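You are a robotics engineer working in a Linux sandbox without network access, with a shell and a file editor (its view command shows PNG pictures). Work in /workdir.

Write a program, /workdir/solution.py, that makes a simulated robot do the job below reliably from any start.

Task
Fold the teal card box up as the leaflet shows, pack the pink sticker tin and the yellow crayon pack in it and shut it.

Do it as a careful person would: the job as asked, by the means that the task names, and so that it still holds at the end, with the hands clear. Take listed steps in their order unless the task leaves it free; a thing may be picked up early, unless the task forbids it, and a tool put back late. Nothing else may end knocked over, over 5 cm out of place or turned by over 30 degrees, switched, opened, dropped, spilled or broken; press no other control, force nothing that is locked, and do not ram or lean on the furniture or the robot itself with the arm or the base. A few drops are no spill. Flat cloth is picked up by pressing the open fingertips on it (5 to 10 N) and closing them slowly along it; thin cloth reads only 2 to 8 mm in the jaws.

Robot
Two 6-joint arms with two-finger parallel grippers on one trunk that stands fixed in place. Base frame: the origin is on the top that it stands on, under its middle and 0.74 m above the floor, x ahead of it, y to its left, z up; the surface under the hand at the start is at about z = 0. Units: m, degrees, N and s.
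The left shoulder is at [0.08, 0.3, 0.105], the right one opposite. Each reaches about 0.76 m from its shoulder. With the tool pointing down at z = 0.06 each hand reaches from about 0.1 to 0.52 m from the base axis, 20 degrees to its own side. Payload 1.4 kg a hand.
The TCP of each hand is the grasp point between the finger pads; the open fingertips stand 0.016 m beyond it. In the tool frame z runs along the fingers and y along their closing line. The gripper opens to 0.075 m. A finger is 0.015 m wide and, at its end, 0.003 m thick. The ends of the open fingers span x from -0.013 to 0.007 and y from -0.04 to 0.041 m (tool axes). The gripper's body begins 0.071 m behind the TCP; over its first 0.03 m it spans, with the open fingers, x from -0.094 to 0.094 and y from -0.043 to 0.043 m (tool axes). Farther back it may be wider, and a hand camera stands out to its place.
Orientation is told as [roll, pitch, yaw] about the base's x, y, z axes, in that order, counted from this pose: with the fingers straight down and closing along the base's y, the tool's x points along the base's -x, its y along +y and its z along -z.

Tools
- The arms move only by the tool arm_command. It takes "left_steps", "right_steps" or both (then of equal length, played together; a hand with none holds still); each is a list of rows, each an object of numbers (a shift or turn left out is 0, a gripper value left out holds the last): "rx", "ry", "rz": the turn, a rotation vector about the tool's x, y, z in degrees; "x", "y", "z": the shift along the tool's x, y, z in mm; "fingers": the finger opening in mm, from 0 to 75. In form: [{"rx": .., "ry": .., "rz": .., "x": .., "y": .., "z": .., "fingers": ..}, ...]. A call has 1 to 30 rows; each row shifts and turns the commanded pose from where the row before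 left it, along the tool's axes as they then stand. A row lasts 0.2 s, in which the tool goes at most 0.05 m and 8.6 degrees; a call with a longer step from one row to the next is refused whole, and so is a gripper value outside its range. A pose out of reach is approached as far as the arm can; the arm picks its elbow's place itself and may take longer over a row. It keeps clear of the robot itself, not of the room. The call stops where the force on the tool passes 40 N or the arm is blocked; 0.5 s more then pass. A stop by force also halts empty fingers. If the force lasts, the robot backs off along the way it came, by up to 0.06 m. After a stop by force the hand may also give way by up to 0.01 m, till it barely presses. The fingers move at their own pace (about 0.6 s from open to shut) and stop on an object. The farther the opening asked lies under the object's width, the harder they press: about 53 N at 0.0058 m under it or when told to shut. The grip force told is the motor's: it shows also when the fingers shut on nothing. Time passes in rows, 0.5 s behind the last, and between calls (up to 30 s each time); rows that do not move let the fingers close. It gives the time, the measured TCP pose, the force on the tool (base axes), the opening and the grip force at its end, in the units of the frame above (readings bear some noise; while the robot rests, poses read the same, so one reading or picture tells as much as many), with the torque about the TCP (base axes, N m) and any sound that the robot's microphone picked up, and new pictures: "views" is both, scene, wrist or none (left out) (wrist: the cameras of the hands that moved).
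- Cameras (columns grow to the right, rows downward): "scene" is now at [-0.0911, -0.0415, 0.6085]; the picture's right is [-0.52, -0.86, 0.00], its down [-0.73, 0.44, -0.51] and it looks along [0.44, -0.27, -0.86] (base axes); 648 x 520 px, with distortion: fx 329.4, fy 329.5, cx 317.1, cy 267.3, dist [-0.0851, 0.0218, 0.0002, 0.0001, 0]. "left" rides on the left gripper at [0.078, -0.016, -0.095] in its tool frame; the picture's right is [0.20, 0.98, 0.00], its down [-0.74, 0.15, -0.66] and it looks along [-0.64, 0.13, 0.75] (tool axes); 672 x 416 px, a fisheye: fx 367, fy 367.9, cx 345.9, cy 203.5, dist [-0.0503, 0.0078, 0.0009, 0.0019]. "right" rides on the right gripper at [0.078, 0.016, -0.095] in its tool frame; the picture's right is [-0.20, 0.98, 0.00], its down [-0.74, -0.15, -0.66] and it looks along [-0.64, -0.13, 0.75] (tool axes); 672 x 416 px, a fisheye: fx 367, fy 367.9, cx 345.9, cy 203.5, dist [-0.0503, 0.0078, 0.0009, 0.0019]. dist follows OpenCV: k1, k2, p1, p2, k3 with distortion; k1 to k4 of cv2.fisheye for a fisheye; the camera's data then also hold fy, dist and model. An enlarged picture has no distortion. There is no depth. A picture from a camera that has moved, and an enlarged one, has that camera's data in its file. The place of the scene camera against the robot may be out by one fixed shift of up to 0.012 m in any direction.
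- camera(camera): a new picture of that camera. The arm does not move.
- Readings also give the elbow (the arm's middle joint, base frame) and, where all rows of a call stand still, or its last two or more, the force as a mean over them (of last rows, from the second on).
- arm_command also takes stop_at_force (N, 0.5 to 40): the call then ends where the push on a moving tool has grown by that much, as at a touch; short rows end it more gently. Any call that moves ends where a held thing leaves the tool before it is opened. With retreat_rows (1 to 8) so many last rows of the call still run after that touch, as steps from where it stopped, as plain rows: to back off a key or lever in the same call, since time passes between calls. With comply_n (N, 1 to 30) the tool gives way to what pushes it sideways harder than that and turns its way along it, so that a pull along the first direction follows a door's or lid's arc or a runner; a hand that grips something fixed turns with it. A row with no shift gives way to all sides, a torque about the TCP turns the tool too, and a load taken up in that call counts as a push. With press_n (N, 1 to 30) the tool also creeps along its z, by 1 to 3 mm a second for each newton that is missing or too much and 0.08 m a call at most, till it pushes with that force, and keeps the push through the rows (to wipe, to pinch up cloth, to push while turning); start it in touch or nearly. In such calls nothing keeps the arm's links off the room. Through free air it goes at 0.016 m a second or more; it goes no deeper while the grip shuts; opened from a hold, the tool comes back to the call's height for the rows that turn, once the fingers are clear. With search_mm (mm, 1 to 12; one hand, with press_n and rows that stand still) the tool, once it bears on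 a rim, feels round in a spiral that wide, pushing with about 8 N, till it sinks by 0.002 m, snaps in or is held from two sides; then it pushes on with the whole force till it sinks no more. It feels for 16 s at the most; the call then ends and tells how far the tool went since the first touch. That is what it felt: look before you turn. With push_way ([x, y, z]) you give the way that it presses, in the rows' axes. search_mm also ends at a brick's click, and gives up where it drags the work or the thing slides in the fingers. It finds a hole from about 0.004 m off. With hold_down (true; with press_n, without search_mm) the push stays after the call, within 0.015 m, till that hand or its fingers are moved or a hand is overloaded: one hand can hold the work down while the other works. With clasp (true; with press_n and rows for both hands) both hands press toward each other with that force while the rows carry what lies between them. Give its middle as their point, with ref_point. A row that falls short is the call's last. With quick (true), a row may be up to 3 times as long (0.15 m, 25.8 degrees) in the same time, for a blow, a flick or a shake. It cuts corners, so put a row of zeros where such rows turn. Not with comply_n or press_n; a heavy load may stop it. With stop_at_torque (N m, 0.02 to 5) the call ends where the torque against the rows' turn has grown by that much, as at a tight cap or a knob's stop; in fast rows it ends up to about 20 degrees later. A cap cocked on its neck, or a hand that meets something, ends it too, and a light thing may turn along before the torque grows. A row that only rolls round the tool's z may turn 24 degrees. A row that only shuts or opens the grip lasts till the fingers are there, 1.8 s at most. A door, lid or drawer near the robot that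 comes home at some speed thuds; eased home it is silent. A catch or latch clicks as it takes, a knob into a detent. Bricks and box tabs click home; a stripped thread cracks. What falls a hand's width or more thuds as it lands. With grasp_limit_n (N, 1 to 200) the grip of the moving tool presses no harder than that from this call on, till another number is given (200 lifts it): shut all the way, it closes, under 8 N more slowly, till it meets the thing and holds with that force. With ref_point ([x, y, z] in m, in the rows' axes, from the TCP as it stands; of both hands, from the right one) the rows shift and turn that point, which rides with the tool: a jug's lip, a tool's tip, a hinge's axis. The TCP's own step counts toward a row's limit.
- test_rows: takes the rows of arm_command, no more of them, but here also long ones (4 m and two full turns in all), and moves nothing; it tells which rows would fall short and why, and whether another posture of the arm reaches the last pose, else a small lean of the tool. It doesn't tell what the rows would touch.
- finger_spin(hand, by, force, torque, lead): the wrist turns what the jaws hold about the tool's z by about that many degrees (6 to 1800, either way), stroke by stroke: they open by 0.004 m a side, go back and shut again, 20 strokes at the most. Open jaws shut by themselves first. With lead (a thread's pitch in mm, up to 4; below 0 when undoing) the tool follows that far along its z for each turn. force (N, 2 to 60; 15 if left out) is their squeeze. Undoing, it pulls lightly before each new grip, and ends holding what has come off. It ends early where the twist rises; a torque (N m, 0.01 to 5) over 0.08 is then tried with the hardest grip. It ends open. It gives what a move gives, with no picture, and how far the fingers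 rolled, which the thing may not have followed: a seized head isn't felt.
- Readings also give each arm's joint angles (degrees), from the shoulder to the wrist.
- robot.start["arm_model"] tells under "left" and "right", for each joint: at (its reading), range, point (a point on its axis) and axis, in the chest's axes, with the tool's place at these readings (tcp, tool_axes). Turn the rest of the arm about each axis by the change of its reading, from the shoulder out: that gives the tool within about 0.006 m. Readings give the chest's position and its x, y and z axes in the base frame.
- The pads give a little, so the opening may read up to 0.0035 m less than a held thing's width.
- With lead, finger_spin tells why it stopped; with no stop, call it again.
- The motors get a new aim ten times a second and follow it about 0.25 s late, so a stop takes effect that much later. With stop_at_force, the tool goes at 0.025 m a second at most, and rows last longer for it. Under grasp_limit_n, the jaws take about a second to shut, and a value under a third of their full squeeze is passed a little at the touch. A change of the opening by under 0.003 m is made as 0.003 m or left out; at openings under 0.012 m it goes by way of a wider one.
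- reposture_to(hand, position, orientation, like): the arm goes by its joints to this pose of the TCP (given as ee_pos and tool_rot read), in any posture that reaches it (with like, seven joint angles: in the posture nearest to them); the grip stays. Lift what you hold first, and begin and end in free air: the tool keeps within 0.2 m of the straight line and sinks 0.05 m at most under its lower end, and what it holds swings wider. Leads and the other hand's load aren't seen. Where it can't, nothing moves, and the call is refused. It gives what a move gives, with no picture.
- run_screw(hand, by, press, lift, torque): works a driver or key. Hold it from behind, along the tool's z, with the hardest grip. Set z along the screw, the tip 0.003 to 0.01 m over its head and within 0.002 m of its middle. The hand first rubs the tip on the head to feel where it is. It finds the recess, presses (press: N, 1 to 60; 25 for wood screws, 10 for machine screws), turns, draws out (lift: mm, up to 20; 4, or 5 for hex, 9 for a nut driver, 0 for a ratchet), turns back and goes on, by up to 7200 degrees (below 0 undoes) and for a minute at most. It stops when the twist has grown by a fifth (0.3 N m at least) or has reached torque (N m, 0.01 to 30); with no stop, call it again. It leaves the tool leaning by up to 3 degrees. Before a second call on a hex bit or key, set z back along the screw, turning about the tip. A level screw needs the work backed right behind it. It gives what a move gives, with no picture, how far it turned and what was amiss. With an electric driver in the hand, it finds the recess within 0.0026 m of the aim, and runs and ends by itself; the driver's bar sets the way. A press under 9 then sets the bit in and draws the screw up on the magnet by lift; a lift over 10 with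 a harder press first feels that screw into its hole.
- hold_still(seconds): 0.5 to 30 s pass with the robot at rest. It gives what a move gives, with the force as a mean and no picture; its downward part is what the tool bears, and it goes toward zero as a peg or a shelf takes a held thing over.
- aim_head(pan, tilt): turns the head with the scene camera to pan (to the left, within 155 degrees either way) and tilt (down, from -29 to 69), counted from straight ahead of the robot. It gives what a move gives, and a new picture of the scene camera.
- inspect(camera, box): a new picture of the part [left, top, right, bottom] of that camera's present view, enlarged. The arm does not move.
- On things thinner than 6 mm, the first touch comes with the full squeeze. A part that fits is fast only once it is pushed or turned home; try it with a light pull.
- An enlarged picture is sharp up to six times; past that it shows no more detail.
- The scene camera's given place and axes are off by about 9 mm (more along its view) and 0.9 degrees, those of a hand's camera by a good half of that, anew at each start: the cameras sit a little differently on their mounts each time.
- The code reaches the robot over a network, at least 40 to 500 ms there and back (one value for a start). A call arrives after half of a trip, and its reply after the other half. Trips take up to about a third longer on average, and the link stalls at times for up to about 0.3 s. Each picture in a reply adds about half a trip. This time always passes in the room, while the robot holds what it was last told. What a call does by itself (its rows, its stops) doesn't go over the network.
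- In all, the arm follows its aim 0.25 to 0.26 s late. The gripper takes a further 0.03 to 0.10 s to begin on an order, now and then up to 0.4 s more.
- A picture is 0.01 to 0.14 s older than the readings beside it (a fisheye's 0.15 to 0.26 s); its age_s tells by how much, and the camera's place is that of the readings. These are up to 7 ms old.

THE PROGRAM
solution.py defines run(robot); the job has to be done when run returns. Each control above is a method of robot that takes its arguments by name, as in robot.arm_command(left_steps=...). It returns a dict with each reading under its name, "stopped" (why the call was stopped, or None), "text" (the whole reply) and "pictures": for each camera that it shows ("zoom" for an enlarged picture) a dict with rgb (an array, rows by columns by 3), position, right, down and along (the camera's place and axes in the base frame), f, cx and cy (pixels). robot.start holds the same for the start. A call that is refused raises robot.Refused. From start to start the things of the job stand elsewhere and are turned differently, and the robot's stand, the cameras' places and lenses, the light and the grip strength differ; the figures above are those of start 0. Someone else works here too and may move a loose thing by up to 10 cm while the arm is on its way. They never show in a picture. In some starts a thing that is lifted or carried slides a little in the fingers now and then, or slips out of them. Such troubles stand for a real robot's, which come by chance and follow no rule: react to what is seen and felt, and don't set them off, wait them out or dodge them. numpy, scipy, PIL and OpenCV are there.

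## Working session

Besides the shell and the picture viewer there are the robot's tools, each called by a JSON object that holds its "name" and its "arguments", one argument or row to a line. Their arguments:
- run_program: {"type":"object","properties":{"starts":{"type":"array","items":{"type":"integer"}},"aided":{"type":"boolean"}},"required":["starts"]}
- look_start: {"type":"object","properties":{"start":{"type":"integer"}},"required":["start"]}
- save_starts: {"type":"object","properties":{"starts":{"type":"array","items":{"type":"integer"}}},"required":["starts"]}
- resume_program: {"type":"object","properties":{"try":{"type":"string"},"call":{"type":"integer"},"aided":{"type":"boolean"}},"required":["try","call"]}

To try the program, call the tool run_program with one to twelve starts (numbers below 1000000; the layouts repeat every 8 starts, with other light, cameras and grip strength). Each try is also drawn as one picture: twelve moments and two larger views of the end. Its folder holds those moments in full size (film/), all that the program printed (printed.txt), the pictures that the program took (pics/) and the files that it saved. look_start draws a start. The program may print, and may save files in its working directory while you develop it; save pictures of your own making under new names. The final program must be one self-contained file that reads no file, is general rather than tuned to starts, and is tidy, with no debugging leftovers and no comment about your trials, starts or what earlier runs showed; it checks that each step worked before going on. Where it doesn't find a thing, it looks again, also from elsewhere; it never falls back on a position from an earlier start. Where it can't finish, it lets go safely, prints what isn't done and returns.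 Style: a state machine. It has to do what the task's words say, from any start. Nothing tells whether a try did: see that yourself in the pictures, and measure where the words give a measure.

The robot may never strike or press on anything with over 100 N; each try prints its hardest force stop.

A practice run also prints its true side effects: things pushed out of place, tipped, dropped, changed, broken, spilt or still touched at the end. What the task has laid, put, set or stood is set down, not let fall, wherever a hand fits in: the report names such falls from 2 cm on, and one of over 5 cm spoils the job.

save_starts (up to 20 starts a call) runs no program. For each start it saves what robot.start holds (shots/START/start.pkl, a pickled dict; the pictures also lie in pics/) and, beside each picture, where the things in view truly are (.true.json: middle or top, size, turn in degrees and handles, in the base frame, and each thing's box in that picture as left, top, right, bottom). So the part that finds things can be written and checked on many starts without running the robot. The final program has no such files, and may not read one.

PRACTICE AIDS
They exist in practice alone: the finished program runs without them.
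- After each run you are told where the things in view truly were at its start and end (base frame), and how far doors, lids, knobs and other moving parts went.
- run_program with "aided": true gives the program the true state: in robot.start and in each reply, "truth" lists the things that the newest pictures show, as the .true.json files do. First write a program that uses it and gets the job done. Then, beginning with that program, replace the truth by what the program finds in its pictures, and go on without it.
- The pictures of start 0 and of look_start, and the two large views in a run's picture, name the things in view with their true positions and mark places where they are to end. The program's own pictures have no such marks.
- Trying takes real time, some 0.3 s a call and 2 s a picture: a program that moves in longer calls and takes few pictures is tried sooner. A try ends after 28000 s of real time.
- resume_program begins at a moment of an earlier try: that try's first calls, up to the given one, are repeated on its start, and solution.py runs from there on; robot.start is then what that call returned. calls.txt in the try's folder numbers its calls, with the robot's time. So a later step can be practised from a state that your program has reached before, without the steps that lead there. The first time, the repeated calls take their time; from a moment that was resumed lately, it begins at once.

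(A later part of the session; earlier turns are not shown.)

```bash
cd /workdir; cat src/d_plan.py
```

```text
# ---------------------------------------------------------------- choosing how to do a stroke

GOOD_ENOUGH, WORKABLE = 6.0, -12.0
FLIPS = (1, -1)
BEHIND_TIPS = [i for i in range(HAND_COUNT) if i >= FINGER_COUNT or i % len(FINGER_BALLS) > 1]
PARKINGS = np.array([[turn, *fold, 0, 0] for turn in range(-40, 91, 10) for fold in ((-10, 95, 80), (-35, 112, 82))], float)
ASIDE = 18


def parkings(hand):
    """Folded postures, turned from the middle to the arm's own side."""
    return PARKINGS * [1 if hand == "left" else -1, 1, 1, 1, 1, 1]


def idle_cover(room, hand):
    """The other arm, parked out of this one's way."""
    return room.covers(OTHER[hand], parkings(OTHER[hand])[ASIDE], 0)[0]


def worth(clearance):
    return np.interp(clearance, [-100, 0, 6, 20], [-500, -40, 8, 20])


def holds_at(spots, height=CARD, yaws=range(0, 360, 30)):
    """Ways to press shut fingertips on the spots (x, y, cost)."""
    slants = ((14, 0, 0), (0, 0, 1.5), (27, 0, 2.5), (14, 16, 2), (14, -16, 2))
    return [(cost + extra, fingertip(shift(x, y, height) @ spin("z", yaw) @ spin("x", lean) @ spin("y", -tilt), 1))
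            for x, y, cost in spots for yaw in yaws for tilt, lean, extra in slants]


def grips_on(box, walls, places=(-40, 0, 40)):
    """Ways to take one of these standing walls between the pads, from above."""
    frames = box.changed(HOME).frames()
    return [(abs(x) * 0.04 + abs(tilt) * 0.15, fingertip(frames[wall] @ shift(x, 32, 0) @ spin("x", -90) @ spin("y", tilt), flip))
            for wall in walls for x in places for tilt in (-25, -12, 0, 12, 25) for flip in FLIPS]


class Hold:
    """A way for the second hand to help. gap: its opening; touched: panels it may meet; span: which of the
    working hand's key poses it is there for; moves: shifts of its pose that it goes through."""
    gap, touched, span, moves = 0.0, (), slice(None), np.array([HOME])

    def __init__(self, options):
        self.costs, self.poses = map(np.array, zip(*options))

    def weed(self, blocks, working):
        """Drop the options that are in the way of the box, and put those first that leave the working hand room."""
        holding = hand_balls(self.poses, self.gap, 0)
        clear = (Room(blocks, None).distance(holding) - BALL_RADII[:HAND_COUNT]).min(1)
        apart = np.linalg.norm(holding[:, FINGER_COUNT:, None] - working, axis=-1).min((1, 2))
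        order = np.argsort(self.costs - worth(clear) - 0.1 * np.minimum(apart, 130))
        kept = order[clear[order] > min(0, clear.max() - 3)]
        self.costs, self.poses = self.costs[kept], self.poses[kept]


class Press(Hold):
    """Hold the box with shut fingertips pressed on its flat parts."""

    def __init__(self, spots, force=18):
        super().__init__(holds_at(spots))
        self.force = force

    def take(self, job, arm, pose):
        arm.travel(shift(z=30) @ pose, job.room(), 0)
        if not self.touched:
            job.register(arm, needed=False)
        arm.move([shift(z=25) @ pose, shift(z=5) @ pose])
        arm.stay(7, press_n=self.force, hold_down=True)
        show(arm, "hold")
        if (arm.pose() - pose)[2, 3] < -11:
            raise Hitch("the holding hand has missed the box")

    def leave(self, arm):
        arm.rise(25, step=8)


class Clamp(Hold):
    """Hold the box by a side wall, upright, so that the front wall comes to a stop against it."""
    gap, touched = 30.0, ("right side", "left side")

    def __init__(self, box):
        super().__init__(grips_on(box.changed(folds=dict.fromkeys(self.touched, 92)), self.touched, (-45, -20, 0, 20, 45)))

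    def take(self, job, arm, pose):
        arm.travel(pose @ shift(z=-45), job.room(), 40)
        job.register(arm)
        arm.move([pose @ shift(z=-40), shift(z=2) @ pose])
        arm.stay(3, 0, grasp_limit_n=200)
        if arm.gap() > 8:
            raise Hitch("the side is not between the pads")
        arm.stay(5, press_n=12, hold_down=True)
        show(arm, "hold")

    def leave(self, arm):
        arm.stay(2, self.gap)
        arm.back_off(50)


class Seat(Hold):
    """Press on the top of the double front wall, which drives its tabs into their slots."""
    touched, span = ("front wall", "wall top", "inner wall"), slice(-1, None)

    def __init__(self):
        super().__init__(holds_at([(x, -76, abs(x) * 0.01) for x in (-75, -50, 50, 75)], 83, (60, 90, 120, 240, 270, 300)))

    def take(self, job, arm, pose):
        arm.travel(pose, job.around.including(job.hoped.blocks()), 0)
        arm.move([shift(z=-15) @ pose])

    @staticmethod
    def push(arm, force):
        arm.stay(11, press_n=force, hold_down=True)
        show(arm, "pressed")

    def leave(self, arm):
        arm.rise(30, step=8)


class Brace(Press):
    """Hold the box by pressing on the top of its front wall, leaning out of the lid's way."""
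    touched, span, force = Seat.touched, slice(5), 12

    def __init__(self):
        Hold.__init__(self, [(abs(x) * 0.04 + abs(tilt) * 0.1 + lean * 0.1 + abs(turn) * 0.05,
                              fingertip(shift(x, -79, 62) @ spin("x", lean) @ spin("y", tilt) @ spin("z", turn), flip))
                             for x in (-40, 0, 40) for lean in (10, 16, 22) for tilt in (-14, 0, 14) for turn in (-45, -22, 0, 22, 45)
                             for flip in FLIPS])


class Poke(Hold):
    """Reach for the box's front with one finger over the other; the lower one goes through these points."""
    gap, touched, span = 50.0, tuple(PANELS), slice(5, None)

    def __init__(self, points):
        super().__init__([(abs(lean - 50) * 0.1 + abs(aside) * 0.08 + abs(roll) * 0.08,
                           fingertip(shift(*points[0]) @ spin("z", aside) @ spin("x", lean) @ spin("z", roll), flip, self.gap / 2))
                          for lean in (36, 47, 58, 69) for aside in (-36, -18, 0, 18, 36) for roll in (-30, 0, 30) for flip in FLIPS
                          if aside * roll <= 0])
        self.moves = np.array([shift(*point - points[0]) for point in points])

    def leave(self, arm):
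        arm.back_off(30)


class Stroke:
    """Work on the box by one hand, while the other may help. Poses are in the box's frame.

    ways: (cost, key poses, settings); gap: the fingers' opening; touched: panels that the working hand may meet;
    holds: what the other hand does, in turn; folds: the creases' angles at the stroke's far end; swept: for each
    key pose, the moving panels that only the fingertips may meet.
    """
    name = "lid"

    def __init__(self, box, ways, gap, touched, holds=(), folds=None, swept=()):
        self.box, self.gap, self.touched, self.holds, self.folds = box, gap, touched, holds, folds
        self.swept = [Room(blocks, None) for blocks in swept]
        clear = self.clear_of_swept(hand_balls(np.array([way[1] for way in ways]), gap, 0), BEHIND_TIPS)
        ways = sorted(((cost + max(6 - room, 0), *way) for (cost, *way), room in zip(ways, clear) if room > -4), key=lambda way: way[0])
        self.costs, self.poses = np.array([way[0] for way in ways]), np.array([way[1] for way in ways])
        self.settings = [way[2] for way in ways]
        for hold in holds:
            working = hand_balls(self.poses[:2], gap, 0)[:, :, FINGER_COUNT:-3].mean(0).reshape(-1, 3)
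            hold.weed(self.in_the_way(hold, box.changed(HOME)), working)

    def vary(self, failures):
        """Shuffle the preferences, so that a stroke that has failed is done in another way."""
        for choice in (self, *self.holds):
            choice.costs = choice.costs + CHANCE.uniform(0, 4 * min(failures, 3), len(choice.costs))

    def clear_of_swept(self, centres, chosen):
        """Least distance of the chosen balls from the moving panels; centres: by way, key pose and ball."""
        return np.min([np.full(len(centres), np.inf)] + [(room.distance(centres[:, i, chosen]) - BALL_RADII[chosen]).min(1)
                                                         for i, room in enumerate(self.swept)], 0)

    def in_the_way(self, hold, box):
        return (box.blocks(hold.touched) + box.changed(folds=self.folds).blocks(set(PANELS) - set(self.touched) | set(hold.touched))
                + [(box.place @ frame, half) for room in self.swept[hold.span] for frame, half in room.blocks])

    def key_poses(self, place):
        return place @ self.poses

    @staticmethod
    def ranked(room, hand, poses, costs, gap, most):
        """Clearances, costs, indices and joint angles of the reachable ones among the pose lists, the best first."""
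        joints = joints_for(hand, poses)
        chosen = np.flatnonzero(room.joint_room(hand, joints).min(1) > 0.5)[:most]
        if not len(chosen):
            return [], [], [], []
        clear = room.clearance(hand, joints[chosen].reshape(-1, 6), gap, True).reshape(len(chosen), -1).min(1)
        costs = costs[chosen] + room.reluctance(hand, joints[chosen])
        order = np.argsort(costs - worth(clear))
        return clear[order], costs[order], chosen[order], joints[chosen[order]]

    def best(self, place, around, least=-np.inf):
        """(score, working hand, its way's index, the other hand's poses) with the box at that place; no hand if none beats least."""
        box, best = self.box.changed(place), (least, None, None, None)
        for hand in HANDS:
            idle = None if self.holds else idle_cover(around, hand)
            helps, room = None, around.including(box.blocks(self.touched), idle)
            for clear, cost, index, joints in list(zip(*self.ranked(room, hand, self.key_poses(place), self.costs, self.gap, 100)))[:24]:
                poses = []
                if worth(clear) - cost <= best[0]:
                    break
                if helps is None:
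                    helps = [self.helps(hold, OTHER[hand], box, around) for hold in self.holds]
                if None in helps:
                    break
                working = room.covers(hand, joints, self.gap).astype(np.float32)
                clear = min(clear, self.clear_of_swept(carry(inverse(place), working[None, :, 0]), IS_LINK)[0])
                for hold, (clears, costs, chosen, covers) in zip(self.holds, helps):
                    clears, costs = np.minimum(clears, clear), cost + costs
                    for cover in working[hold.span][::-1]:
                        hopeful = worth(clears) - costs > best[0]
                        if hopeful.any():
                            clears[hopeful] = np.minimum(clears[hopeful], arms_apart(covers[hopeful], cover))
                    pick = (worth(clears) - costs).argmax()
                    clear, cost, poses = clears[pick], costs[pick], poses + [place @ hold.poses[chosen[pick]]]
                if worth(clear) - cost > best[0]:
                    best = (worth(clear) - cost, hand, index, poses)
        return best

    def helps(self, hold, hand, box, around):
        """Clearances, costs, indices and covers of the hold's options that this hand can reach, or None."""
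        room = around.including(self.in_the_way(hold, box))
        clear, costs, chosen, joints = self.ranked(room, hand, box.place @ hold.moves @ hold.poses[:, None], hold.costs, hold.gap, 130)
        return (clear, costs, chosen, room.covers(hand, joints[:, 0], hold.gap).astype(np.float32)) if len(chosen) else None
```

```bash
cd /workdir; cat src/a_geom.py
```

```text
import collections
import contextlib
import functools
import itertools
import math
import re

import cv2
import numpy as np
from scipy import optimize
from scipy.spatial import ConvexHull, cKDTree
from scipy.spatial.transform import Rotation

HANDS = ("left", "right")
OTHER = {"left": "right", "right": "left"}
CHANCE = np.random.default_rng(0)


# ---------------------------------------------------------------- frames (4 x 4, mm, degrees)

def shift(x=0.0, y=0.0, z=0.0):
    frame = np.eye(4)
    frame[:3, 3] = x, y, z
    return frame


def spin(axis, angle):
    i, j = {"x": (1, 2), "y": (2, 0), "z": (0, 1)}[axis]
    c, s = math.cos(math.radians(angle)), math.sin(math.radians(angle))
    frame = np.eye(4)
    frame[i, i], frame[i, j], frame[j, i], frame[j, j] = c, -s, s, c
    return frame


def twist(vector):
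    """Frame from a rotation vector and a shift."""
    frame = shift(*vector[3:6])
    frame[:3, :3] = cv2.Rodrigues(np.radians(vector[:3]))[0]
    return frame


def untwist(frame):
    return np.r_[Rotation.from_matrix(frame[:3, :3]).as_rotvec(degrees=True), frame[:3, 3]]


def inverse(frame):
    out = np.eye(4)
    out[:3, :3] = frame[:3, :3].T
    out[:3, 3] = -out[:3, :3] @ frame[:3, 3]
    return out


def carry(frame, points):
    return np.asarray(points, float) @ frame[:3, :3].T + frame[:3, 3]


def planar(x, y, yaw):
    return shift(x, y) @ spin("z", yaw)


def unplanar(frame):
    return np.array([frame[0, 3], frame[1, 3], math.degrees(math.atan2(frame[1, 0], frame[0, 0]))])


def between(a, b, step, turn):
    """Poses from a (left out) to b, at most step mm and turn degrees apart."""
    change = untwist(inverse(a) @ b)
    count = math.ceil(max(np.linalg.norm(change[3:]) / step, np.linalg.norm(change[:3]) / turn, 0.5) - 1e-6)
    return [a @ twist(change * (i + 1) / count) for i in range(count)]


def unit(vector):
    return vector / (np.linalg.norm(vector, axis=-1, keepdims=True) + 1e-12)


def dot(a, b):
    return (a * b).sum(-1)


def cross(a, b):
    return a[..., [1, 2, 0]] * b[..., [2, 0, 1]] - a[..., [2, 0, 1]] * b[..., [1, 2, 0]]


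# ---------------------------------------------------------------- the arms

FOOT = {"left": np.array([60.0, 300.0, 0.0]), "right": np.array([60.0, -300.0, 0.0])}
SHOULDER_OUT, SHOULDER_UP = 20.0, 105.0
UPPER_ARM, FOREARM, WRIST_LINK, ELBOW_BEND = 264.0, 252.2, 73.9, math.radians(13.76)
WRIST_IN_TOOL = np.array([-44.1, 0.0, -166.5])
JOINT_RANGE = np.array([[-148, 148], [-88, 118], [29, 175], [-88, 88], [-88, 88], [-118, 118]], float)
UP = np.array([0.0, 0.0, 1.0])
DOWN = np.diag([-1.0, 1.0, -1.0, 1.0])
TIP = 16.0
WIDE = 75.0


def arm_plane(azimuth):
    c, s = np.cos(azimuth), np.sin(azimuth)
    return np.stack([c, s, 0 * c], -1), np.stack([-s, c, 0 * c], -1)


def joints_for(hand, pose):
    """Joint angles for one tool pose or a stack of them."""
    x, z = pose[..., :3, 0], pose[..., :3, 2]
    wrist = pose[..., :3, 3] + pose[..., :3, :3] @ WRIST_IN_TOOL - FOOT[hand]
    azimuth = np.arctan2(wrist[..., 1], wrist[..., 0])
    out, side = arm_plane(azimuth)
    pitch = np.arctan2(dot(z, out), z[..., 2]) % (2 * np.pi)
    normal = out * np.cos(pitch)[..., None] - UP * np.sin(pitch)[..., None]
    reach = dot(wrist, out) - SHOULDER_OUT - WRIST_LINK * np.sin(pitch)
    height = wrist[..., 2] - SHOULDER_UP - WRIST_LINK * np.cos(pitch)
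    elbow = np.arccos(np.clip((reach ** 2 + height ** 2 - UPPER_ARM ** 2 - FOREARM ** 2) / (2 * UPPER_ARM * FOREARM), -1, 1))
    shoulder = np.arctan2(reach, height) - np.arctan2(FOREARM * np.sin(elbow), UPPER_ARM + FOREARM * np.cos(elbow))
    return np.degrees(np.stack([azimuth, shoulder, elbow + ELBOW_BEND, pitch - shoulder - elbow - ELBOW_BEND,
                                np.arcsin(np.clip(dot(z, side), -1, 1)),
                                np.arctan2(dot(x, cross(z, normal)), dot(x, normal))], -1))


def chain(hand, joints):
    """Tool pose, and for upper arm, forearm and wrist link the root, the direction and the inward normal."""
    q = np.radians(joints)[..., None]
    out, side = arm_plane(q[..., 0, 0])
    q2, q3, q4, q5, q6 = (q[..., i, :] for i in range(1, 6))
    root, links = FOOT[hand] + out * SHOULDER_OUT + UP * SHOULDER_UP, []
    for length, angle in (UPPER_ARM, q2), (FOREARM, q2 + q3 - ELBOW_BEND), (WRIST_LINK, q2 + q3 + q4):
        along, normal = out * np.sin(angle) + UP * np.cos(angle), out * np.cos(angle) - UP * np.sin(angle)
        links.append(np.stack([root, along, normal], -2))
        root = root + length * along
    z = along * np.cos(q5) + side * np.sin(q5)
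    x = normal * np.cos(q6) + cross(z, normal) * np.sin(q6)
    pose = np.zeros(z.shape[:-1] + (4, 4))
    pose[..., :3, :3] = np.stack([x, cross(z, x), z], -1)
    pose[..., :3, 3] = root - pose[..., :3, :3] @ WRIST_IN_TOOL
    pose[..., 3, 3] = 1.0
    return pose, links


def pose_at(hand, joints):
    return chain(hand, joints)[0]


def within_range(hand, joints):
    """These joint angles, or those within their ranges that bring the fingertips nearest to the same pose."""
    low, high = (JOINT_RANGE + [1.3, -1.3]).T
    if ((low <= joints) & (joints <= high)).all():
        return joints
    wanted = inverse(pose_at(hand, joints) @ shift(z=TIP))
    return optimize.least_squares(lambda angles: untwist(wanted @ pose_at(hand, angles) @ shift(z=TIP)) * [1.5, 1.5, 0.5, 1, 1, 1],
                                  np.clip(joints, low + 0.1, high - 0.1), bounds=(low, high), max_nfev=30).x


def joint_room(joints):
    return np.minimum(joints - JOINT_RANGE[:, 0], JOINT_RANGE[:, 1] - joints).min(-1)


# Balls that cover the robot, the radius last: x, y from the pad, z for a finger; x, y, z for the left hand; along and inward for a link.
FINGER_BALLS = np.array([[0, 2, 11, 5], [-2, 3, 2, 7], [-6, 4, -9, 9], [-18, 5, -14, 8], [-6, 8, -27, 12], [-30, 8, -30, 12],
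                         [-8, 13, -48, 15], [-35, 13, -50, 15], [-60, 13, -54, 13]], float)
HAND_BALLS = np.array([[x, y, -78, 17] for x in (-80, -44, -8) for y in (-30, 0, 30)]
                      + [[-44, 0, -105, 32], [-44, 0, -135, 32], [15, -5, -95, 12], [48, -10, -100, 12], [85, -17, -104, 22]], float)
LINK_BALLS = [np.array([[0, 0, 42], [55, 0, 42], [110, 0, 38], [165, 0, 38], [215, 0, 40], [264, 0, 48]], float),
              np.array([[40, -45, 40], [95, -40, 36], [150, -30, 34], [200, -18, 34], [252, 0, 38]], float),
              np.array([[37, -25, 36], [74, 0, 36], [74, -45, 34]], float)]
FINGER_COUNT = 2 * len(FINGER_BALLS)
HAND_COUNT = FINGER_COUNT + len(HAND_BALLS)
BALL_RADII = np.concatenate([FINGER_BALLS[:, 3], FINGER_BALLS[:, 3], HAND_BALLS[:, 3], *(link[:, 2] for link in LINK_BALLS)])


def hand_balls(poses, gap, camera_side):
    finger = FINGER_BALLS[:, :3] + [0, gap / 2, 0]
    local = np.vstack([finger, finger * [1, -1, 1], HAND_BALLS[:, :3] * np.where(HAND_BALLS[:, :1] > 0, [1, camera_side, 1], 1)])
    return local @ poses[..., :3, :3].swapaxes(-1, -2) + poses[..., None, :3, 3]


def balls(hand, joints, gap):
    """Centres of the balls that cover an arm, for a stack of joint angles."""
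    pose, links = chain(hand, joints)
    return np.concatenate([hand_balls(pose, gap, 1 if hand == "left" else -1)]
                          + [link[:, :1] + cover[:, :2] @ link[:, 1:] for link, cover in zip(links, LINK_BALLS)], 1)


def fingertip(frame, flip, offset=0.0):
    """Tool pose with the fingers along the frame's -z, closing along its y, their middle offset along y from its origin."""
    return frame @ shift(0, offset, TIP) @ spin("z", 0 if flip > 0 else 180) @ DOWN


# ---------------------------------------------------------------- the box

# Each panel has a frame on its crease: x along the crease, y out over the panel, z off its inner face.
# name: (parent, crease middle x, y, direction, outline)
def mirrored(half):
    return half + [(-x, y) for x, y in half[::-1]]


def ear(way):
    return [(way * x, y) for x, y in [(-25.6, 0), (-25.6, 60.4), (17.5, 60.4), (27.7, 40.5), (27.7, 0)]]


def wing(way):
    return [(way * x, y) for x, y in [(-71, 0), (-68.9, 9.5), (-61.9, 19.6), (-50.6, 29.7), (-34.8, 39.8), (-15.4, 49.4),
                                      (49.9, 49.4), (69.4, 0)]]


SIDE = mirrored([(79.5, 0), (79.5, 58.2)])
PANELS = {
    "base": (None, 0, 0, 0, mirrored([(91.5, -81.5), (91.5, 81.5)])),
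    "right side": ("base", 91.5, 0, -90, SIDE),
    "left side": ("base", -91.5, 0, 90, SIDE),
    "right front ear": ("right side", 77.9, 28.7, -90, ear(-1)),
    "right back ear": ("right side", -77.9, 28.7, 90, ear(1)),
    "left front ear": ("left side", -77.9, 28.7, 90, ear(1)),
    "left back ear": ("left side", 77.9, 28.7, -90, ear(-1)),
    "front wall": ("base", 0, -81.4, 180, mirrored([(93.3, 0), (93.3, 58)])),
    "wall top": ("front wall", 0, 58, 0, mirrored([(88.7, 0), (88.7, 6.8)])),
    "inner wall": ("wall top", 0, 6.8, 0, mirrored([(88.8, 0), (86, 56.5), (68, 56.5), (66.4, 59.5), (34.6, 59.5), (32.6, 56.5)])),
    "back wall": ("base", 0, 81.6, 0, mirrored([(92, 0), (92, 58.2)])),
    "lid": ("back wall", 0, 58.2, 0, mirrored([(87.9, 0), (87.9, 153.2)])),
    "right lid wing": ("lid", 87.9, 77, -90, wing(-1)),
    "left lid wing": ("lid", -87.9, 77, 90, wing(1)),
    "lid flap": ("lid", 0, 153.2, 0, mirrored([(82.5, 0), (70.8, 49.6)])),
}
SIDES = ("right side", "left side")
EARS = ("right back ear", "left back ear", "right front ear", "left front ear")
FRONT = ("front wall", "wall top", "inner wall")
HINGES = ("back wall", "lid")
LID_PARTS = ("right lid wing", "left lid wing", "lid flap")
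LID_SWING = [dict(zip(HINGES, angles)) for angles in ((0, 0), (20, 20), (37, 16), (45, 35), (51, 54), (70, 45), (88, 37), (88, 58), (88, 76), (89, 91))]
CARD = 3.0
HOME = np.eye(4)
CREASE = {name: shift(x, y) @ spin("z", way) for name, (_, x, y, way, _) in PANELS.items()}
OUTLINE = {name: np.array(panel[4], float) for name, panel in PANELS.items()}
EDGE = {name: outline[:, 1].max() for name, outline in OUTLINE.items()} | {"inner wall": 56.5}


class Box:
    """Where the box lies and how far each crease is folded."""

    def __init__(self, place, folds=None):
        self.place = place
        self.folds = dict.fromkeys(PANELS, 0.0) | (folds or {})

    def changed(self, place=None, folds=None):
        return Box(self.place if place is None else place, self.folds | (folds or {}))

    def frames(self):
        frames = {None: self.place @ shift(z=CARD / 2)}
        for name, panel in PANELS.items():
            frames[name] = frames[panel[0]] @ CREASE[name] @ spin("x", self.folds[name])
        del frames[None]
        return frames

    def crease(self, name):
        """The panel's frame as it would be with its own crease flat."""
        return self.frames()[name] @ spin("x", -self.folds[name])

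    def edge_height(self, name):
        return carry(self.frames()[name], [0, EDGE[name], -CARD / 2])[2]

    def corners(self):
        return {name: carry(frame, np.c_[OUTLINE[name], np.zeros(len(OUTLINE[name]))]) for name, frame in self.frames().items()}

    def blocks(self, skip=(), flat_too=False):
        """The panels that stand up from the table, as (frame, half sizes)."""
        out, corners = [], self.corners()
        for name, frame in self.frames().items():
            if name not in skip and (flat_too or corners[name][:, 2].max() > 6):
                low, high = OUTLINE[name].min(0), OUTLINE[name].max(0)
                out.append((frame @ shift(*(low + high) / 2), np.r_[(high - low) / 2, CARD / 2]))
        return out


# ---------------------------------------------------------------- keeping clear

MAST_ROOM, MAST_LEAN = 48.0, 0.1
FOOT_PLATE = np.array([48.0, 112.0, 48.0])
IS_LINK = np.arange(len(BALL_RADII)) >= HAND_COUNT
GUARDED_RADII = BALL_RADII + np.r_[np.zeros(HAND_COUNT), 0, 0, 0, 0, 0, 10, 0, 0, 0, 0, 0, 0, 4, 18]
ARM_ROOM = (GUARDED_RADII[:, None] + GUARDED_RADII + np.where(IS_LINK[:, None] | IS_LINK, 24.0, 10.0)).astype(np.float32)


def squares_apart(these, those):
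    return np.maximum(dot(these, these)[..., None] + dot(those, those)[..., None, :] - 2 * these @ those.swapaxes(-1, -2), 0)


def arms_apart(mine, theirs):
    """Least distance between each of a stack of one arm's covers and one cover of the other arm."""
    return (np.sqrt(squares_apart(mine, theirs)) - ARM_ROOM).min((1, 2, 3))


class Room:
    """What an arm keeps clear of: blocks (frame, half sizes), the table, the robot's body and the other arm.

    barred: (hand, joint angles) that an arm has failed to get to.
    """

    def __init__(self, blocks, offsets, other=None, barred=()):
        self.blocks, self.offsets, self.other, self.barred = blocks, offsets, other, barred
        self.frames = np.array([inverse(frame)[:3] for frame, _ in blocks], np.float32).reshape(-1, 3, 4).transpose(1, 2, 0)
        self.halves = np.array([half for _, half in blocks], np.float32).reshape(-1, 3).T

    def including(self, blocks, other=None):
        return Room(self.blocks + blocks, self.offsets, other, self.barred)

    def reluctance(self, hand, joints):
        """A cost for each list of joint angles that comes near barred ones."""
        return sum(np.maximum(10 - np.abs(joints - barred).max(-1).min(-1) / 4, 0) for whose, barred in self.barred if whose == hand)

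    def distances(self, points):
        """From each point to each block."""
        flat = points.reshape(-1, 3).astype(np.float32)
        outside = [np.abs(flat @ row[:3] + row[3]) - half for row, half in zip(self.frames, self.halves)]
        distances = np.sqrt(sum(np.maximum(part, 0) ** 2 for part in outside)) + np.minimum(functools.reduce(np.maximum, outside), 0)
        return distances.reshape(*points.shape[:-1], len(self.blocks))

    def distance(self, points):
        return self.distances(points).min(-1, initial=np.inf)

    def covers(self, hand, joints, gap):
        """For each row of joint angles, the arm's balls as they lie and as the robot, which guards itself, reads them."""
        joints = np.atleast_2d(joints)
        return np.stack([balls(hand, joints, gap), balls(hand, joints - self.offsets[hand], gap)], 1)

    def joint_room(self, hand, joints):
        return np.minimum(joint_room(joints) + 1, joint_room(joints - self.offsets[hand]))

    def clearances(self, hand, joints, gap, touching=False):
        """For each row of joint angles, the least distance from each thing; with touching, the fingers may meet the table."""
        covers = self.covers(hand, joints, gap)
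        true, read = covers[:, 0], covers[:, 1]
        height = true[..., 2] + np.where(np.arange(len(BALL_RADII)) < FINGER_COUNT, 100.0 * touching, 0.0)
        body, grip = np.hypot(read[..., 0] + MAST_LEAN * read[..., 2], read[..., 1]) - MAST_ROOM, read[:, :HAND_COUNT]
        own = np.sqrt(squares_apart(read[:, HAND_COUNT:HAND_COUNT + 5], grip).min(1)) - 66
        feet = [np.linalg.norm(np.maximum(np.abs(grip - foot) - FOOT_PLATE, 0), axis=-1) for foot in FOOT.values()]
        body[:, :HAND_COUNT] = np.min([body[:, :HAND_COUNT], own, *feet], 0)
        return np.column_stack([(np.dstack([self.distances(true), height, body]) - BALL_RADII[:, None]).min(1), 4 * self.joint_room(hand, joints)]
                               + ([] if self.other is None else [arms_apart(covers, self.other)]))

    def clearance(self, hand, joints, gap, touching=False):
        return self.clearances(hand, joints, gap, touching).min(1)


def joint_line(a, b, step=2.5):
    return np.linspace(a, b, int(np.abs((b - a) * [1.3, 1.3, 1, 0.7, 0.7, 0.5]).max() / step) + 2)


def find_way(room, hand, start, goal, gap, want):
    """Joint angles that lead from start to goal clear of the room, or None."""
    ends = np.array([start, goal])
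    at_ends = np.minimum(room.clearances(hand, ends, gap) - 1.5, want)

    def free(a, b):
        line = joint_line(a, b)
        away = np.abs(line[:, None] - ends).max(-1)[..., None]
        return ((room.clearances(hand, line, gap) >= np.minimum(want, (at_ends + 0.6 * np.maximum(away - 2, 0)).min(1))).all()
                and np.abs(joints_for(hand, pose_at(hand, line)) - line).max() < 1)

    def shortened(way):
        out, i = [way[0]], 0
        while i < len(way) - 1:
            i = next((j for j in range(len(way) - 1, i + 1, -1) if free(way[i], way[j])), i + 1)
            out.append(way[i])
        return out

    if free(start, goal):
        return [start, goal]
    for rise in (40, 80, 140):
        lifted = np.clip(joints_for(hand, shift(z=rise) @ pose_at(hand, ends)), JOINT_RANGE[:, 0] + 7, JOINT_RANGE[:, 1] - 7)
        way = [start, *lifted, goal]
        if all(free(a, b) for a, b in zip(way, way[1:])):
            return shortened(way)
    sides = np.array([shift(*way) for way in itertools.product((-45, 0, 45), (-45, 0, 45), (0, 45))])
    trees = [[[end]] + [[end, near] for near in joints_for(hand, sides @ pose_at(hand, end)) if free(end, near)] for end in ends]
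    low = np.maximum(ends.min(0) - [35, 45, 45, 60, 50, 40], JOINT_RANGE[:, 0] + 4)
    high = np.minimum(ends.max(0) + [35, 15, 30, 30, 50, 40], JOINT_RANGE[:, 1] - 4)
    for turn in range(1200):
        mine, theirs = trees[turn % 2], trees[1 - turn % 2]
        target = CHANCE.uniform(low, high)
        branch = min(mine, key=lambda way: np.linalg.norm(way[-1] - target))
        target = branch[-1] + unit(target - branch[-1]) * CHANCE.uniform(8, 45)
        if free(branch[-1], target):
            mine.append(branch + [target])
            nearest = min(theirs, key=lambda way: np.linalg.norm(way[-1] - target))
            if free(target, nearest[-1]):
                way = mine[-1] + nearest[::-1]
                return shortened(way if turn % 2 == 0 else way[::-1])
    return None
```

```bash
cd /workdir; cat src/b_rig.py
```

```text
# ---------------------------------------------------------------- driving the arms

class Hitch(Exception):
    """A step did not go as planned."""


class NoWay(Hitch):
    """An arm can't get where it should."""


class Stuck(Exception):
    """The job can't be finished."""


ROW_KEYS = ("rx", "ry", "rz", "x", "y", "z")


class Arm:
    """One arm. Poses are true ones: the offsets found for its joints stand between them and the readings."""

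    def __init__(self, rig, hand):
        self.rig, self.hand = rig, hand
        self.offsets = rig.offsets[hand]
        self.command = self.reading()
        self.command_known, self.engaged, self.loaded = False, False, False

    def other(self):
        return self.rig.arms[OTHER[self.hand]]

    def reading(self):
        reply = self.rig.reply
        pose = shift(*np.array(reply[self.hand + "_ee_pos"]) * 1000)
        pose[:3, :3] = Rotation.from_euler("xyz", reply[self.hand + "_tool_rot"], degrees=True).as_matrix() @ DOWN[:3, :3]
        return pose

    def joints(self):
        return joints_for(self.hand, self.reading()) + self.offsets

    def pose(self):
        return pose_at(self.hand, self.joints())

    def aim(self):
        return pose_at(self.hand, joints_for(self.hand, self.command) + self.offsets)

    def gap(self):
        return self.rig.reply[self.hand + "_finger_gap"] * 1000

    def cover(self, room):
        return room.covers(self.hand, self.joints(), self.gap())[0]

    def force(self):
        return np.array(self.rig.reply[self.hand + "_ft_force"])

    def torque(self):
        return np.array(self.rig.reply[self.hand + "_ft_torque"])

    def play(self, poses, gaps=None, push=-UP, **options):
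        """Go through the poses, a row for each. Card that slides out from between the fingers is no reason to stop."""
        gaps, self.engaged = [gaps] * len(poses) if np.ndim(gaps) == 0 else gaps, True
        joints = joints_for(self.hand, np.array(poses)) - self.offsets
        if joint_room(joints).min() < -25:
            raise Hitch(f"the {self.hand} arm can't reach that far")
        ahead = list(zip(pose_at(self.hand, np.array([within_range(self.hand, row) for row in joints])), gaps))
        while ahead:
            steps, last = [], self.command
            for pose, gap in ahead:
                steps += [(step, gap) for step in between(last, pose, 48, 8.4)]
                last = pose
            rows = [dict(zip(ROW_KEYS, map(float, untwist(inverse(start) @ step))))
                    | ({} if gap is None else {"fingers": float(np.clip(gap, 0, WIDE))})
                    for start, (step, gap) in zip([self.command] + [step for step, _ in steps], steps[:30])]
            if "press_n" in options:
                options["push_way"] = [float(v) for v in push @ self.command[:3, :3]]
            reply = self.rig.ask("arm_command", **{self.hand + "_steps": rows}, **options)
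            trouble = reply["stopped"] or next((value for key, value in reply.items() if "out of reach" in key), None)
            if trouble:
                self.command, self.command_known = self.reading(), False
                slid = re.search(r"row (\d+).*left the tool", trouble)
                if not slid:
                    self.rig.barred += [(self.hand, self.joints())] * ("force" not in trouble)
                    raise Hitch(f"{self.hand} arm: {trouble}")
                P(trouble)
                ahead = steps[int(slid[1]):]
                continue
            self.command, ahead = steps[len(rows) - 1][0].copy(), steps[len(rows):]
            if "press_n" in options:
                self.command[:3, 3] += push * ((self.reading() - self.command)[:3, 3] @ push)
                self.command_known = False
        return self.rig.reply

    def move(self, poses, gap=None, step=20.0, turn=5.0, **options):
        """Go through the poses along straight lines."""
        starts = [self.aim(), *poses]
        self.play([pose for a, b in zip(starts, poses) for pose in between(a, b, step, turn)], gap, **options)

    def stay(self, rows, gap=None, **options):
        return self.play([self.aim()] * rows, gap, **options)

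    def rise(self, height, step=12.0):
        self.move([shift(z=height) @ self.aim()], step=step)

    def back_off(self, distance):
        """Draw the fingers out along themselves."""
        self.move([self.aim() @ shift(z=-distance)], step=15)

    def resync(self):
        """Pressing moves the commanded pose by an untold amount; in free air, set it anew."""
        if self.command_known:
            return
        pose = self.reading()
        turn = Rotation.from_matrix(pose[:3, :3] @ DOWN[:3, :3]).as_euler("xyz", degrees=True)
        try:
            self.rig.ask("reposture_to", hand=self.hand, position=[float(v) for v in pose[:3, 3] / 1000],
                         orientation=[float(v) for v in turn], like=self.rig.reply[self.hand + "_joint angles"])
            self.command, self.command_known = pose, True
        except Hitch as hitch:
            P(hitch)
            self.command[2, 3] = pose[2, 3]

    def travel(self, goal, room, gap=None, wary=()):
        """Go to a pose or to joint angles by a way that is clear, if possible also of the blocks that it is wary of."""
        self.resync()
        goal = joints_for(self.hand, goal) if goal.ndim == 2 else goal
        goal = within_range(self.hand, goal - self.offsets) + self.offsets
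        start = joints_for(self.hand, self.aim())
        if np.abs(goal - start).max() < 1.5 and gap is None:
            return
        cover, width = self.other().cover(room), max(self.gap(), gap or 0)
        wary = [block for block, clear in zip(wary, Room(list(wary), room.offsets).clearances(self.hand, start[None], width)[0]) if clear > 0]
        ways = (find_way(room.including(blocks, cover), self.hand, start, goal, width, want) for blocks, want in ((wary, 14), ([], 9), ([], 3)))
        if room.including([], cover).clearance(self.hand, goal[None], width)[0] < -12 or not (way := next(filter(None, ways), None)):
            if gap is not None and gap < self.gap() - 10:
                self.stay(3, gap)
                return self.travel(pose_at(self.hand, goal), room, None, wary)
            P("   no way", self.hand, room.including([], cover).clearances(self.hand, np.array([start, goal]), width).min(0))
            self.rig.barred.append((self.hand, goal))
            raise NoWay(f"no clear way for the {self.hand} arm")
        self.play(pose_at(self.hand, np.vstack([joint_line(a, b, 5.0)[1:] for a, b in zip(way, way[1:])])), gap)
        self.engaged = False


class Rig:
    """The robot, its newest readings and its two arms."""

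    def __init__(self, robot):
        self.robot, self.reply, self.clicks, self.barred = robot, robot.start, 0, []
        self.offsets = {hand: np.zeros(6) for hand in HANDS}
        self.arms = {hand: Arm(self, hand) for hand in HANDS}

    def ask(self, control, **arguments):
        try:
            reply = getattr(self.robot, control)(**arguments)
        except self.robot.Refused as refusal:
            raise Hitch(f"{control} refused: {refusal}") from refusal
        if "left_ee_pos" in reply:
            self.reply = reply
        self.clicks += str(reply.get("heard")).count("click")
        return reply
```

```bash
cd /workdir; sed -n 1,330p src/e_strokes.py
```

```text
# ---------------------------------------------------------------- the strokes

def sprung(angle):
    """Where a crease comes to rest after it was bent this far."""
    return 0.58 * (angle - 15.5)


def grip_wall(job, arm, pose, gap):
    arm.travel(pose @ shift(z=-45), job.room(), gap)
    job.register(arm)
    arm.move([pose @ shift(z=-40), pose])
    arm.stay(3, 0, grasp_limit_n=20)
    show(arm, "gripped")
    if arm.gap() > 8:
        raise Hitch("the wall is not between the pads")


class LiftEdge(Stroke):
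    """Pinch a flat panel between its edge and a fingertip behind its crease, and roll it up a little."""
    DIP, PUSH = -3.0, 22

    def __init__(self, box, name, places):
        self.name, self.behind = name, 4.0 if name == "inner wall" else 66 - EDGE[name]
        self.crease = box.changed(HOME).crease(name)
        super().__init__(box, [(abs(x - np.mean(places)) * 0.04 + abs(tilt) * 0.4 + (45 - roll) * 0.4,
                                [self.pose(x, tilt, flip, lean) for lean in (self.DIP, roll)], (x, tilt, flip, roll))
                               for x in places for tilt in (0, -10, 10) for flip in FLIPS for roll in (45, 33)], WIDE, family(name))

    def pose(self, x, tilt, flip, lean):
        return fingertip(self.crease @ shift(x, -self.behind, CARD / 2) @ spin("x", lean) @ spin("y", tilt), flip, WIDE / 2)

    def level(self, arm, axis):
        """Lean the pressed hand until its load has just passed to the finger on the card, the other still by the table."""
        def lean(angle):
            pivot = shift(*carry(arm.aim(), [0, 0, TIP]))
            arm.play([pivot @ twist(np.r_[axis * angle, 0, 0, 0]) @ inverse(pivot) @ arm.aim()] * 3, press_n=self.PUSH)

        def on_card():
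            return arm.torque() @ axis < -0.25

        for step, wanted in (-1.5, False), (1.0, True):
            for _ in range(9):
                if on_card() == wanted:
                    break
                lean(step)

    def do(self, job, arm, settings, holds):
        x, tilt, flip, roll = settings
        landing, pivot = job.box.place @ self.pose(x, tilt, flip, self.DIP), job.box.place @ self.crease
        arm.travel(shift(z=35) @ landing, job.room(), WIDE)
        job.register(arm)
        arm.move([shift(z=20) @ landing, shift(z=5) @ landing])
        arm.stay(7, press_n=self.PUSH)
        self.level(arm, pivot[:3, 0])
        arm.stay(4, 0, press_n=self.PUSH, grasp_limit_n=14)
        show(arm, "pinch", job.box.place @ self.crease)
        pivot[:3, 3] = carry(arm.aim(), [0, -flip * arm.gap() / 2, TIP])
        angles = np.arange(4, roll - self.DIP + 1, 4)
        arm.play([pivot @ shift(0, -min((angle / 12) ** 2, 11), np.interp(angle, [0, 14, 36], [0, 2, 0])) @ spin("x", angle)
                  @ inverse(pivot) @ arm.aim() for angle in angles], list(arm.gap() - np.where(angles > 25, 8.5, 5)))
        show(arm, "roll", job.box.place @ self.crease)
        arm.stay(2, WIDE, grasp_limit_n=200)
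        arm.rise(35)


root_of = [None]  # P(
class FoldOver(Stroke):
    """Hook a pad under a panel's raised edge and lay the panel over, farther than it is to stay, since it springs back.

    shape: for the panel and those that rise with it, the creases' angles at a few stations of the stroke.
    """

    def __init__(self, box, name, places, shape, force, spots, touched=()):
        self.name, self.home, self.depth, self.force = name, box.changed(HOME), EDGE[name], force
        self.root = self.home.changed(folds=dict.fromkeys(shape, 0)).frames()[name]
        stations = np.array([[box.folds[panel], *angles] for panel, angles in shape.items()])
        self.angles = np.linspace(stations[:, 0].sum(), stations[:, -1].sum(), 21)
        folds = [{panel: np.interp(angle, stations.sum(0), row) for panel, row in zip(shape, stations)} for angle in self.angles]
        self.frames = [inverse(self.root) @ self.home.changed(folds=fold).frames()[name] for fold in folds]
        self.under = min(13.0, carry(self.frames[0], [0, self.depth, 0])[2])
        ways = [(abs(x - np.mean(places)) * 0.03 + abs(tilt) * 0.2 + (30 + lean) * 0.45,
                 [self.pose(x, lean, tilt, flip, i) for i in range(0, 21, 5)], (x, lean, tilt, flip))
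                for x in places for lean in (-30, -22, -15) for tilt in (-25, -12, 0, 12, 25) for flip in FLIPS]
        super().__init__(box, ways, 36.0, (*shape, *touched), [Press(spots)], folds[15])

    def pad(self, x, lean, i, bite=0.0):
        """Where the outer fingertip is aimed at the stroke's i-th step.

        The edge sticks to the pad, so the hand has to take it over the top of its arc: it aims a little high, and in by bite.
        """
        angle = self.angles[i]
        aim = bite * np.array([0, -np.interp(angle, [90, 130], [1, 0]), np.interp(angle + -lean, [40, 70, 100, 120], [0, 0.4, 0.4, 0])])
        if angle < 90 + lean:
            return carry(self.frames[i], [x, self.depth, -CARD / 2]) + carry(spin("x", lean), aim - self.under * UP)
        return carry(self.frames[i], [x, self.depth - 13, -CARD / 2]) + carry(spin("x", lean), aim)

    def pose(self, x, lean, tilt, flip, i, bite=0.0):
        lean = np.interp(self.angles[i], [85, 155], [lean, min(lean / 2, -8)])
        return fingertip(self.root @ shift(*self.pad(x, lean, i, bite)) @ spin("x", lean) @ spin("y", tilt), flip, -18.0)

    def lay(self, arm, path, outward):
        """The wrist gives way to the crease's push; from the top of the arc on, the hand aims ahead by as much as it trails."""
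        trail = 0.0
        for low, high in ((0, 95), (95, 115), (115, 135), (135, 180)) if self.force else ((0, 180),):
            leads = [max(trail * np.interp(angle, [135, 170], [1, 0.5]) - np.interp(angle, [90, 130], [8, 0]), 0) for angle in self.angles]
            arm.move([shift(*-lead * outward) @ pose for angle, lead, pose in zip(self.angles, leads, path) if low < angle <= high])
            trail = min((carry(arm.pose(), [0, 0, TIP]) - carry(arm.aim(), [0, 0, TIP])) @ outward, 30)
            show(arm, "over %d" % high, root_of[0])

    def do(self, job, arm, settings, holds):
        place, root = job.box.place, job.box.place @ self.root
        root_of[0] = root  # P(
        start, down = place @ self.pose(*settings, 0, -4), -(root @ spin("x", settings[1]))[:3, 2]
        arm.travel(shift(z=20) @ shift(*-15 * down) @ start, job.room(), self.gap)
        self.holds[0].take(job, arm.other(), holds[0])
        job.register(arm)
        arm.move([shift(*-back * down) @ start for back in (20, 7)])
        arm.stay(6, press_n=3, push=down)
        show(arm, "landed", root)
        sunk = np.clip((arm.pose() - start)[:3, 3] @ down, -9, 9) - np.clip(-arm.force() @ down / 2.2 - 1, 0, 2.5)
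        P("   error", round((arm.pose() - start)[:3, 3] @ down, 1), round(sunk, 1))
        place = shift(*sunk * down) @ place
        arm.move([place @ self.pose(*settings, 0, bite) for bite in (-4, 0, 4, 8, 8)])
        show(arm, "hooked", root)
        self.lay(arm, [place @ self.pose(*settings, i, 8) for i in range(21)], root[:3, 1])
        if self.force:
            arm.stay(10, press_n=self.force)
            show(arm, "press", root)
        arm.move([place @ self.pose(*settings, i) for i in range(20, 0, -1) if self.angles[i] > 50])
        arm.rise(35)


class Straighten(Stroke):
    """Take a wall that leans out between the pads, and stand it upright."""

    def __init__(self, box, name, places, angle):
        self.name = name
        grips = zip(grips_on(box, [name], places), grips_on(box.changed(folds={name: angle}), [name], places))
        super().__init__(box, [(cost, [start @ shift(z=-40), start, end], (start, end)) for (cost, start), (_, end) in grips], 36.0, (name,))

    def do(self, job, arm, settings, holds):
        start, end = job.box.place @ np.array(settings)
        grip_wall(job, arm, start, self.gap)
        arm.move([end], turn=4)
        show(arm, "upright")
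        arm.stay(2, self.gap, grasp_limit_n=200)
        arm.back_off(45)


class RollInnerWall(Stroke):
    """Lead the inner wall over the ears with one finger while the other backs the front wall, and squeeze it home.

    The front wall is kept short of upright: past that it would lever the ears in under the inner wall. A firm squeeze keeps
    the tabs from sliding into their slots, so the fingers ease under the other hand's push.
    """
    name = "inner wall"
    # The three creases' angles, the inner fingertip's distance from the last of them, and the hand's lean.
    FREE = ((58, 2, 14, 32, 20), (76, 3, 15, 41, 20), (91, 8, 18, 46, 20), (92, 18, 25, 46, 20), (93, 30, 33, 46, 20),
            (93, 40, 44, 47, 20), (92, 45, 53, 48, 18))
    BACKED = ((90, 50, 62, 49, 14), (90, 54, 70, 49, 9), (90, 58, 80, 48, 4), (90, 64, 88, 46, 0))

    def __init__(self, box):
        self.home = box.changed(HOME)
        bent = box.folds["wall top"] + box.folds["inner wall"] > 80
        self.stations = (self.from_outside() if bent else self.from_above()) + [self.station(*station, True) for station in self.BACKED]
        keys = np.linspace(0, len(self.stations) - 1, 5).astype(int)
        ways = [(abs(x) * 0.05 + abs(tilt) * 0.2, [self.path(x, tilt, flip)[i][0] for i in keys], (x, tilt, flip))
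                for x in (-45, -20, 0, 20, 45) for tilt in (-24, -12, 0, 12, 24) for flip in FLIPS]
        super().__init__(box, ways, 50.0, (*FRONT, "left front ear", "right front ear"), [Clamp(box), Seat()],
                         dict(zip(FRONT, (90, 40, 40))))

    def station(self, wall, top, inner, reach, lean, backed):
        """The inner fingertip's place, the hand's lean and its opening."""
        frames = self.home.changed(folds=dict(zip(FRONT, (wall, top, inner)))).frames()
        tip = carry(frames["inner wall"], [0, reach, -CARD / 2])
        tip[1] -= np.interp(wall + top + inner, [120, 190], [3, 0])
        gap = (carry(inverse(frames["front wall"]), tip)[2] + CARD / 2) / (spin("x", lean)[:3, 1] @ frames["front wall"][:3, 2])
        return tip, lean, gap if backed else WIDE

    def from_above(self):
        """The inner finger draws the front wall up by the inner wall."""
        top, inner = (self.home.folds[name] for name in FRONT[1:])
        return [(carry(self.home.frames()["inner wall"], [0, 34, -42]), 20, 40)] + [
            self.station(wall, max(least_top, top), max(least_inner, inner), reach, lean, False)
            for wall, least_top, least_inner, reach, lean in self.FREE]

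    def from_outside(self):
        """An inner wall that is bent already would only fold under that finger, so the outer one pushes the front wall up."""
        def behind(wall, off, lean):
            edge = carry(self.home.changed(folds={"front wall": wall}).frames()["front wall"], [0, EDGE["front wall"], -CARD / 2])
            return edge + carry(spin("x", lean), [0, WIDE - off, -12]), lean, WIDE

        wall, top, inner = (self.home.folds[name] for name in FRONT)
        return [behind(wall, 12, 24), behind(max(wall, 70), -3, 24), behind(92, 1, 28), self.station(91, top, inner - 12, 52, 26, True),
                self.station(91, max(top, 42), max(inner, 58), 49, 18, True)]

    def path(self, x, tilt, flip):
        """The hand's poses and openings."""
        return [(fingertip(shift(x, *tip[1:]) @ spin("x", lean) @ spin("y", tilt), flip, -gap / 2), gap) for tip, lean, gap in self.stations]

    def do(self, job, arm, settings, holds):
        path, clicks = [(job.box.place @ pose, gap) for pose, gap in self.path(*settings)], job.rig.clicks
        arm.travel(shift(z=35) @ path[0][0], job.room(), path[0][1])
        self.holds[0].take(job, arm.other(), holds[0])
        job.register(arm)
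        arm.move([shift(z=30) @ path[0][0], path[0][0]])
        poses, gaps = [], []
        for (a, gap_a), (b, gap_b) in zip(path, path[1:]):
            steps = between(a, b, 6, 4)
            poses += steps
            gaps += list(np.linspace(gap_a, gap_b, len(steps) + 1)[1:])
        arm.play(poses, gaps)
        show(arm, "down")
        arm.play([shift(*job.box.place[:3, 1] * (5 - path[-1][1] / 2)) @ arm.aim()] * 6, 0, grasp_limit_n=40)
        show(arm, "squeezed")
        clamp, seat, other = *self.holds, arm.other()
        clamp.leave(other)
        seat.take(job, other, holds[1])
        seat.push(other, 20)
        if arm.gap() > 12:
            raise Hitch("the inner wall has not gone down")
        for gap in 9.0, 8.6, 9.4, 8.8, 8.2, 9.2:
            if job.rig.clicks < clicks + 2:
                self.seat_tabs(arm, gap, lambda: job.rig.clicks < clicks + 2)
        arm.stay(2, 30, grasp_limit_n=200)
        if job.rig.clicks == clicks + 1:
            seat.push(other, 30)
        if job.rig.clicks > clicks:
            job.box = job.hoped
        arm.back_off(60)

    @staticmethod
    def seat_tabs(arm, gap, is_loose):
        """Guide the tabs over their slots with pads that barely touch, and drive them down, at last with both hands."""
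        other = arm.other()
        Seat.push(other, 5)
        arm.stay(3, 14, grasp_limit_n=200)
        arm.stay(3, gap)
        show(arm, "gap %.1f" % arm.rig.reply[arm.hand + "_gripper_force"])
        Seat.push(other, 30)
        if is_loose():
            other.rise(-np.clip((35 - other.force()[2]) / 2.4, 0, 2.5), step=1.3)
            show(other, "sunk")
            arm.rise(-5, step=2.5)
            show(arm, "sunk")
            arm.rise(5)


class TurnEar(Stroke):
    """Sweep an ear round with one finger while the other passes outside its side wall, and pinch the two together.

    An ear that has not come in yet is first turned between the pads, since a push would only tip its wall over.
    """
    RADIUS, ROUND, TURN = 37.0, 150.0, 100.0

    def __init__(self, box, name, pinch, spots):
        self.name, self.pinch, self.home, turned = name, pinch, box.changed(HOME), box.folds[name] > 40
        self.crease = box.changed(HOME, {PANELS[name][0]: 87}).crease(name)
        self.up, self.first = np.sign(self.crease[2, 0]), (box.folds[name] if turned else sprung(self.TURN)) - 28
        sweeps = {way: [self.station(*way, self.first)[0] @ shift(z=-30)] + [self.station(*way, angle)[0] for angle in np.linspace(self.first, self.ROUND, 4)]
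                  for way in itertools.product((-24, -12, 0, 12, 24), FLIPS)}
        turns = {None: []} if turned else {way: [self.held(*way, angle) for angle in (box.folds[name], 30, 65, self.TURN)]
                                           for way in itertools.product((-12, 0, 12, 24), FLIPS)}
        ways = [(abs(sweep[0]) * 0.15 + (abs(turn[0] - 6) * 0.12 if turn else 0), turns[turn] + sweeps[sweep], (turn, sweep))
                for turn in turns for sweep in sweeps]
        super().__init__(box, ways, 30.0, (name, PANELS[name][0]), [Press(spots, 14)], {name: 90})

    def held(self, tilt, flip, angle):
        """The hand's pose with the ear between its pads. One that is bent back stands askew between the open fingers."""
        wall = PANELS[self.name][0]
        side = np.interp(angle - self.home.folds[self.name], [0, 40], [self.home.folds[wall], 86])
        frame = self.home.changed(folds={self.name: angle, wall: side}).frames()[self.name]
        return fingertip(frame @ shift(6 * self.up, 42, 0) @ spin("x", max(-angle, 0)) @ spin("y", 90 * self.up) @ spin("z", 90) @ spin("y", tilt), flip)

    def station(self, tilt, flip, angle, gap=None):
        """The hand's pose and opening with the ear at that angle."""
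        along, inward = carry(spin("x", angle), [0, self.RADIUS, 0])[1:]
        inner = inward - np.interp(angle, [0, 90, 150], [9.5, 4, -1.5])
        inner, outer = (inner, min(inner, np.interp(angle, [120, 150], [-20, -8]))) if gap is None else (gap - CARD / 2, -CARD / 2)
        middle = shift(7 * self.up, along + 8 * math.sin(math.radians(angle)), (inner + outer) / 2)
        return fingertip(self.crease @ middle @ spin("y", 90 * self.up) @ spin("z", 90) @ spin("y", tilt), flip), inner - outer

    def do(self, job, arm, settings, holds):
        turn, sweep = settings
        stations = [self.station(*sweep, angle) for angle in np.arange(self.ROUND, self.first - 8, -8)[::-1]]
        stations += [self.station(*sweep, angle, gap) for angle, gap in ((156, 22), (162, self.pinch), (162, self.pinch))]
        poses, gaps = [job.box.place @ pose for pose, _ in stations], [gap for _, gap in stations]
        if turn:
            self.turn_in(job, arm, turn, holds[0])
        arm.travel(poses[0] @ shift(z=-40), job.room(), gaps[0])
        if not turn:
            self.holds[0].take(job, arm.other(), holds[0])
        arm.move([poses[0]])
        arm.play(poses, gaps, grasp_limit_n=30)
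        arm.stay(2)
        show(arm, "round")
        arm.play(poses[-3:-16:-1], gaps[-3:-16:-1], grasp_limit_n=200)
        show(arm, "back")
        arm.back_off(40)

    def turn_in(self, job, arm, way, hold):
        def held(*angles):
            return [job.box.place @ self.held(*way, angle) for angle in angles]

        start, first = held(self.home.folds[self.name])[0], max(self.home.folds[self.name], 0)
        arm.travel(start @ shift(z=-40), job.room(), 40)
        self.holds[0].take(job, arm.other(), hold)
        job.register(arm)
        arm.move([start @ shift(z=-35), start, start, *held(first)])
        arm.stay(3, 0, grasp_limit_n=200)
        if arm.gap() > 8:
            raise Hitch("the ear is not between the pads")
        arm.play(held(*np.arange(first, self.TURN, 7), self.TURN, self.TURN))
        show(arm, "turned")
        arm.play(held(*np.linspace(self.TURN, sprung(self.TURN), 8)))
        arm.stay(2, 24)
        show(arm, "loosed")
        arm.back_off(40)
        job.box = job.box.changed(folds={self.name: sprung(self.TURN)})


def lid_stages(box, far, bend):
    """The box as its lid turns that far in all; bend: the lid's own crease at the time when the back wall stands."""
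    wall, lid = (box.folds[name] for name in HINGES)
    totals = np.linspace(wall + lid, far, 21)
    walls = np.interp(totals, [wall + lid, 90 + max(bend, lid + 3)], [wall, 90])
    return [box.changed(HOME, dict(zip(HINGES, (wall, total - wall)))) for total, wall in zip(totals, walls)]
```

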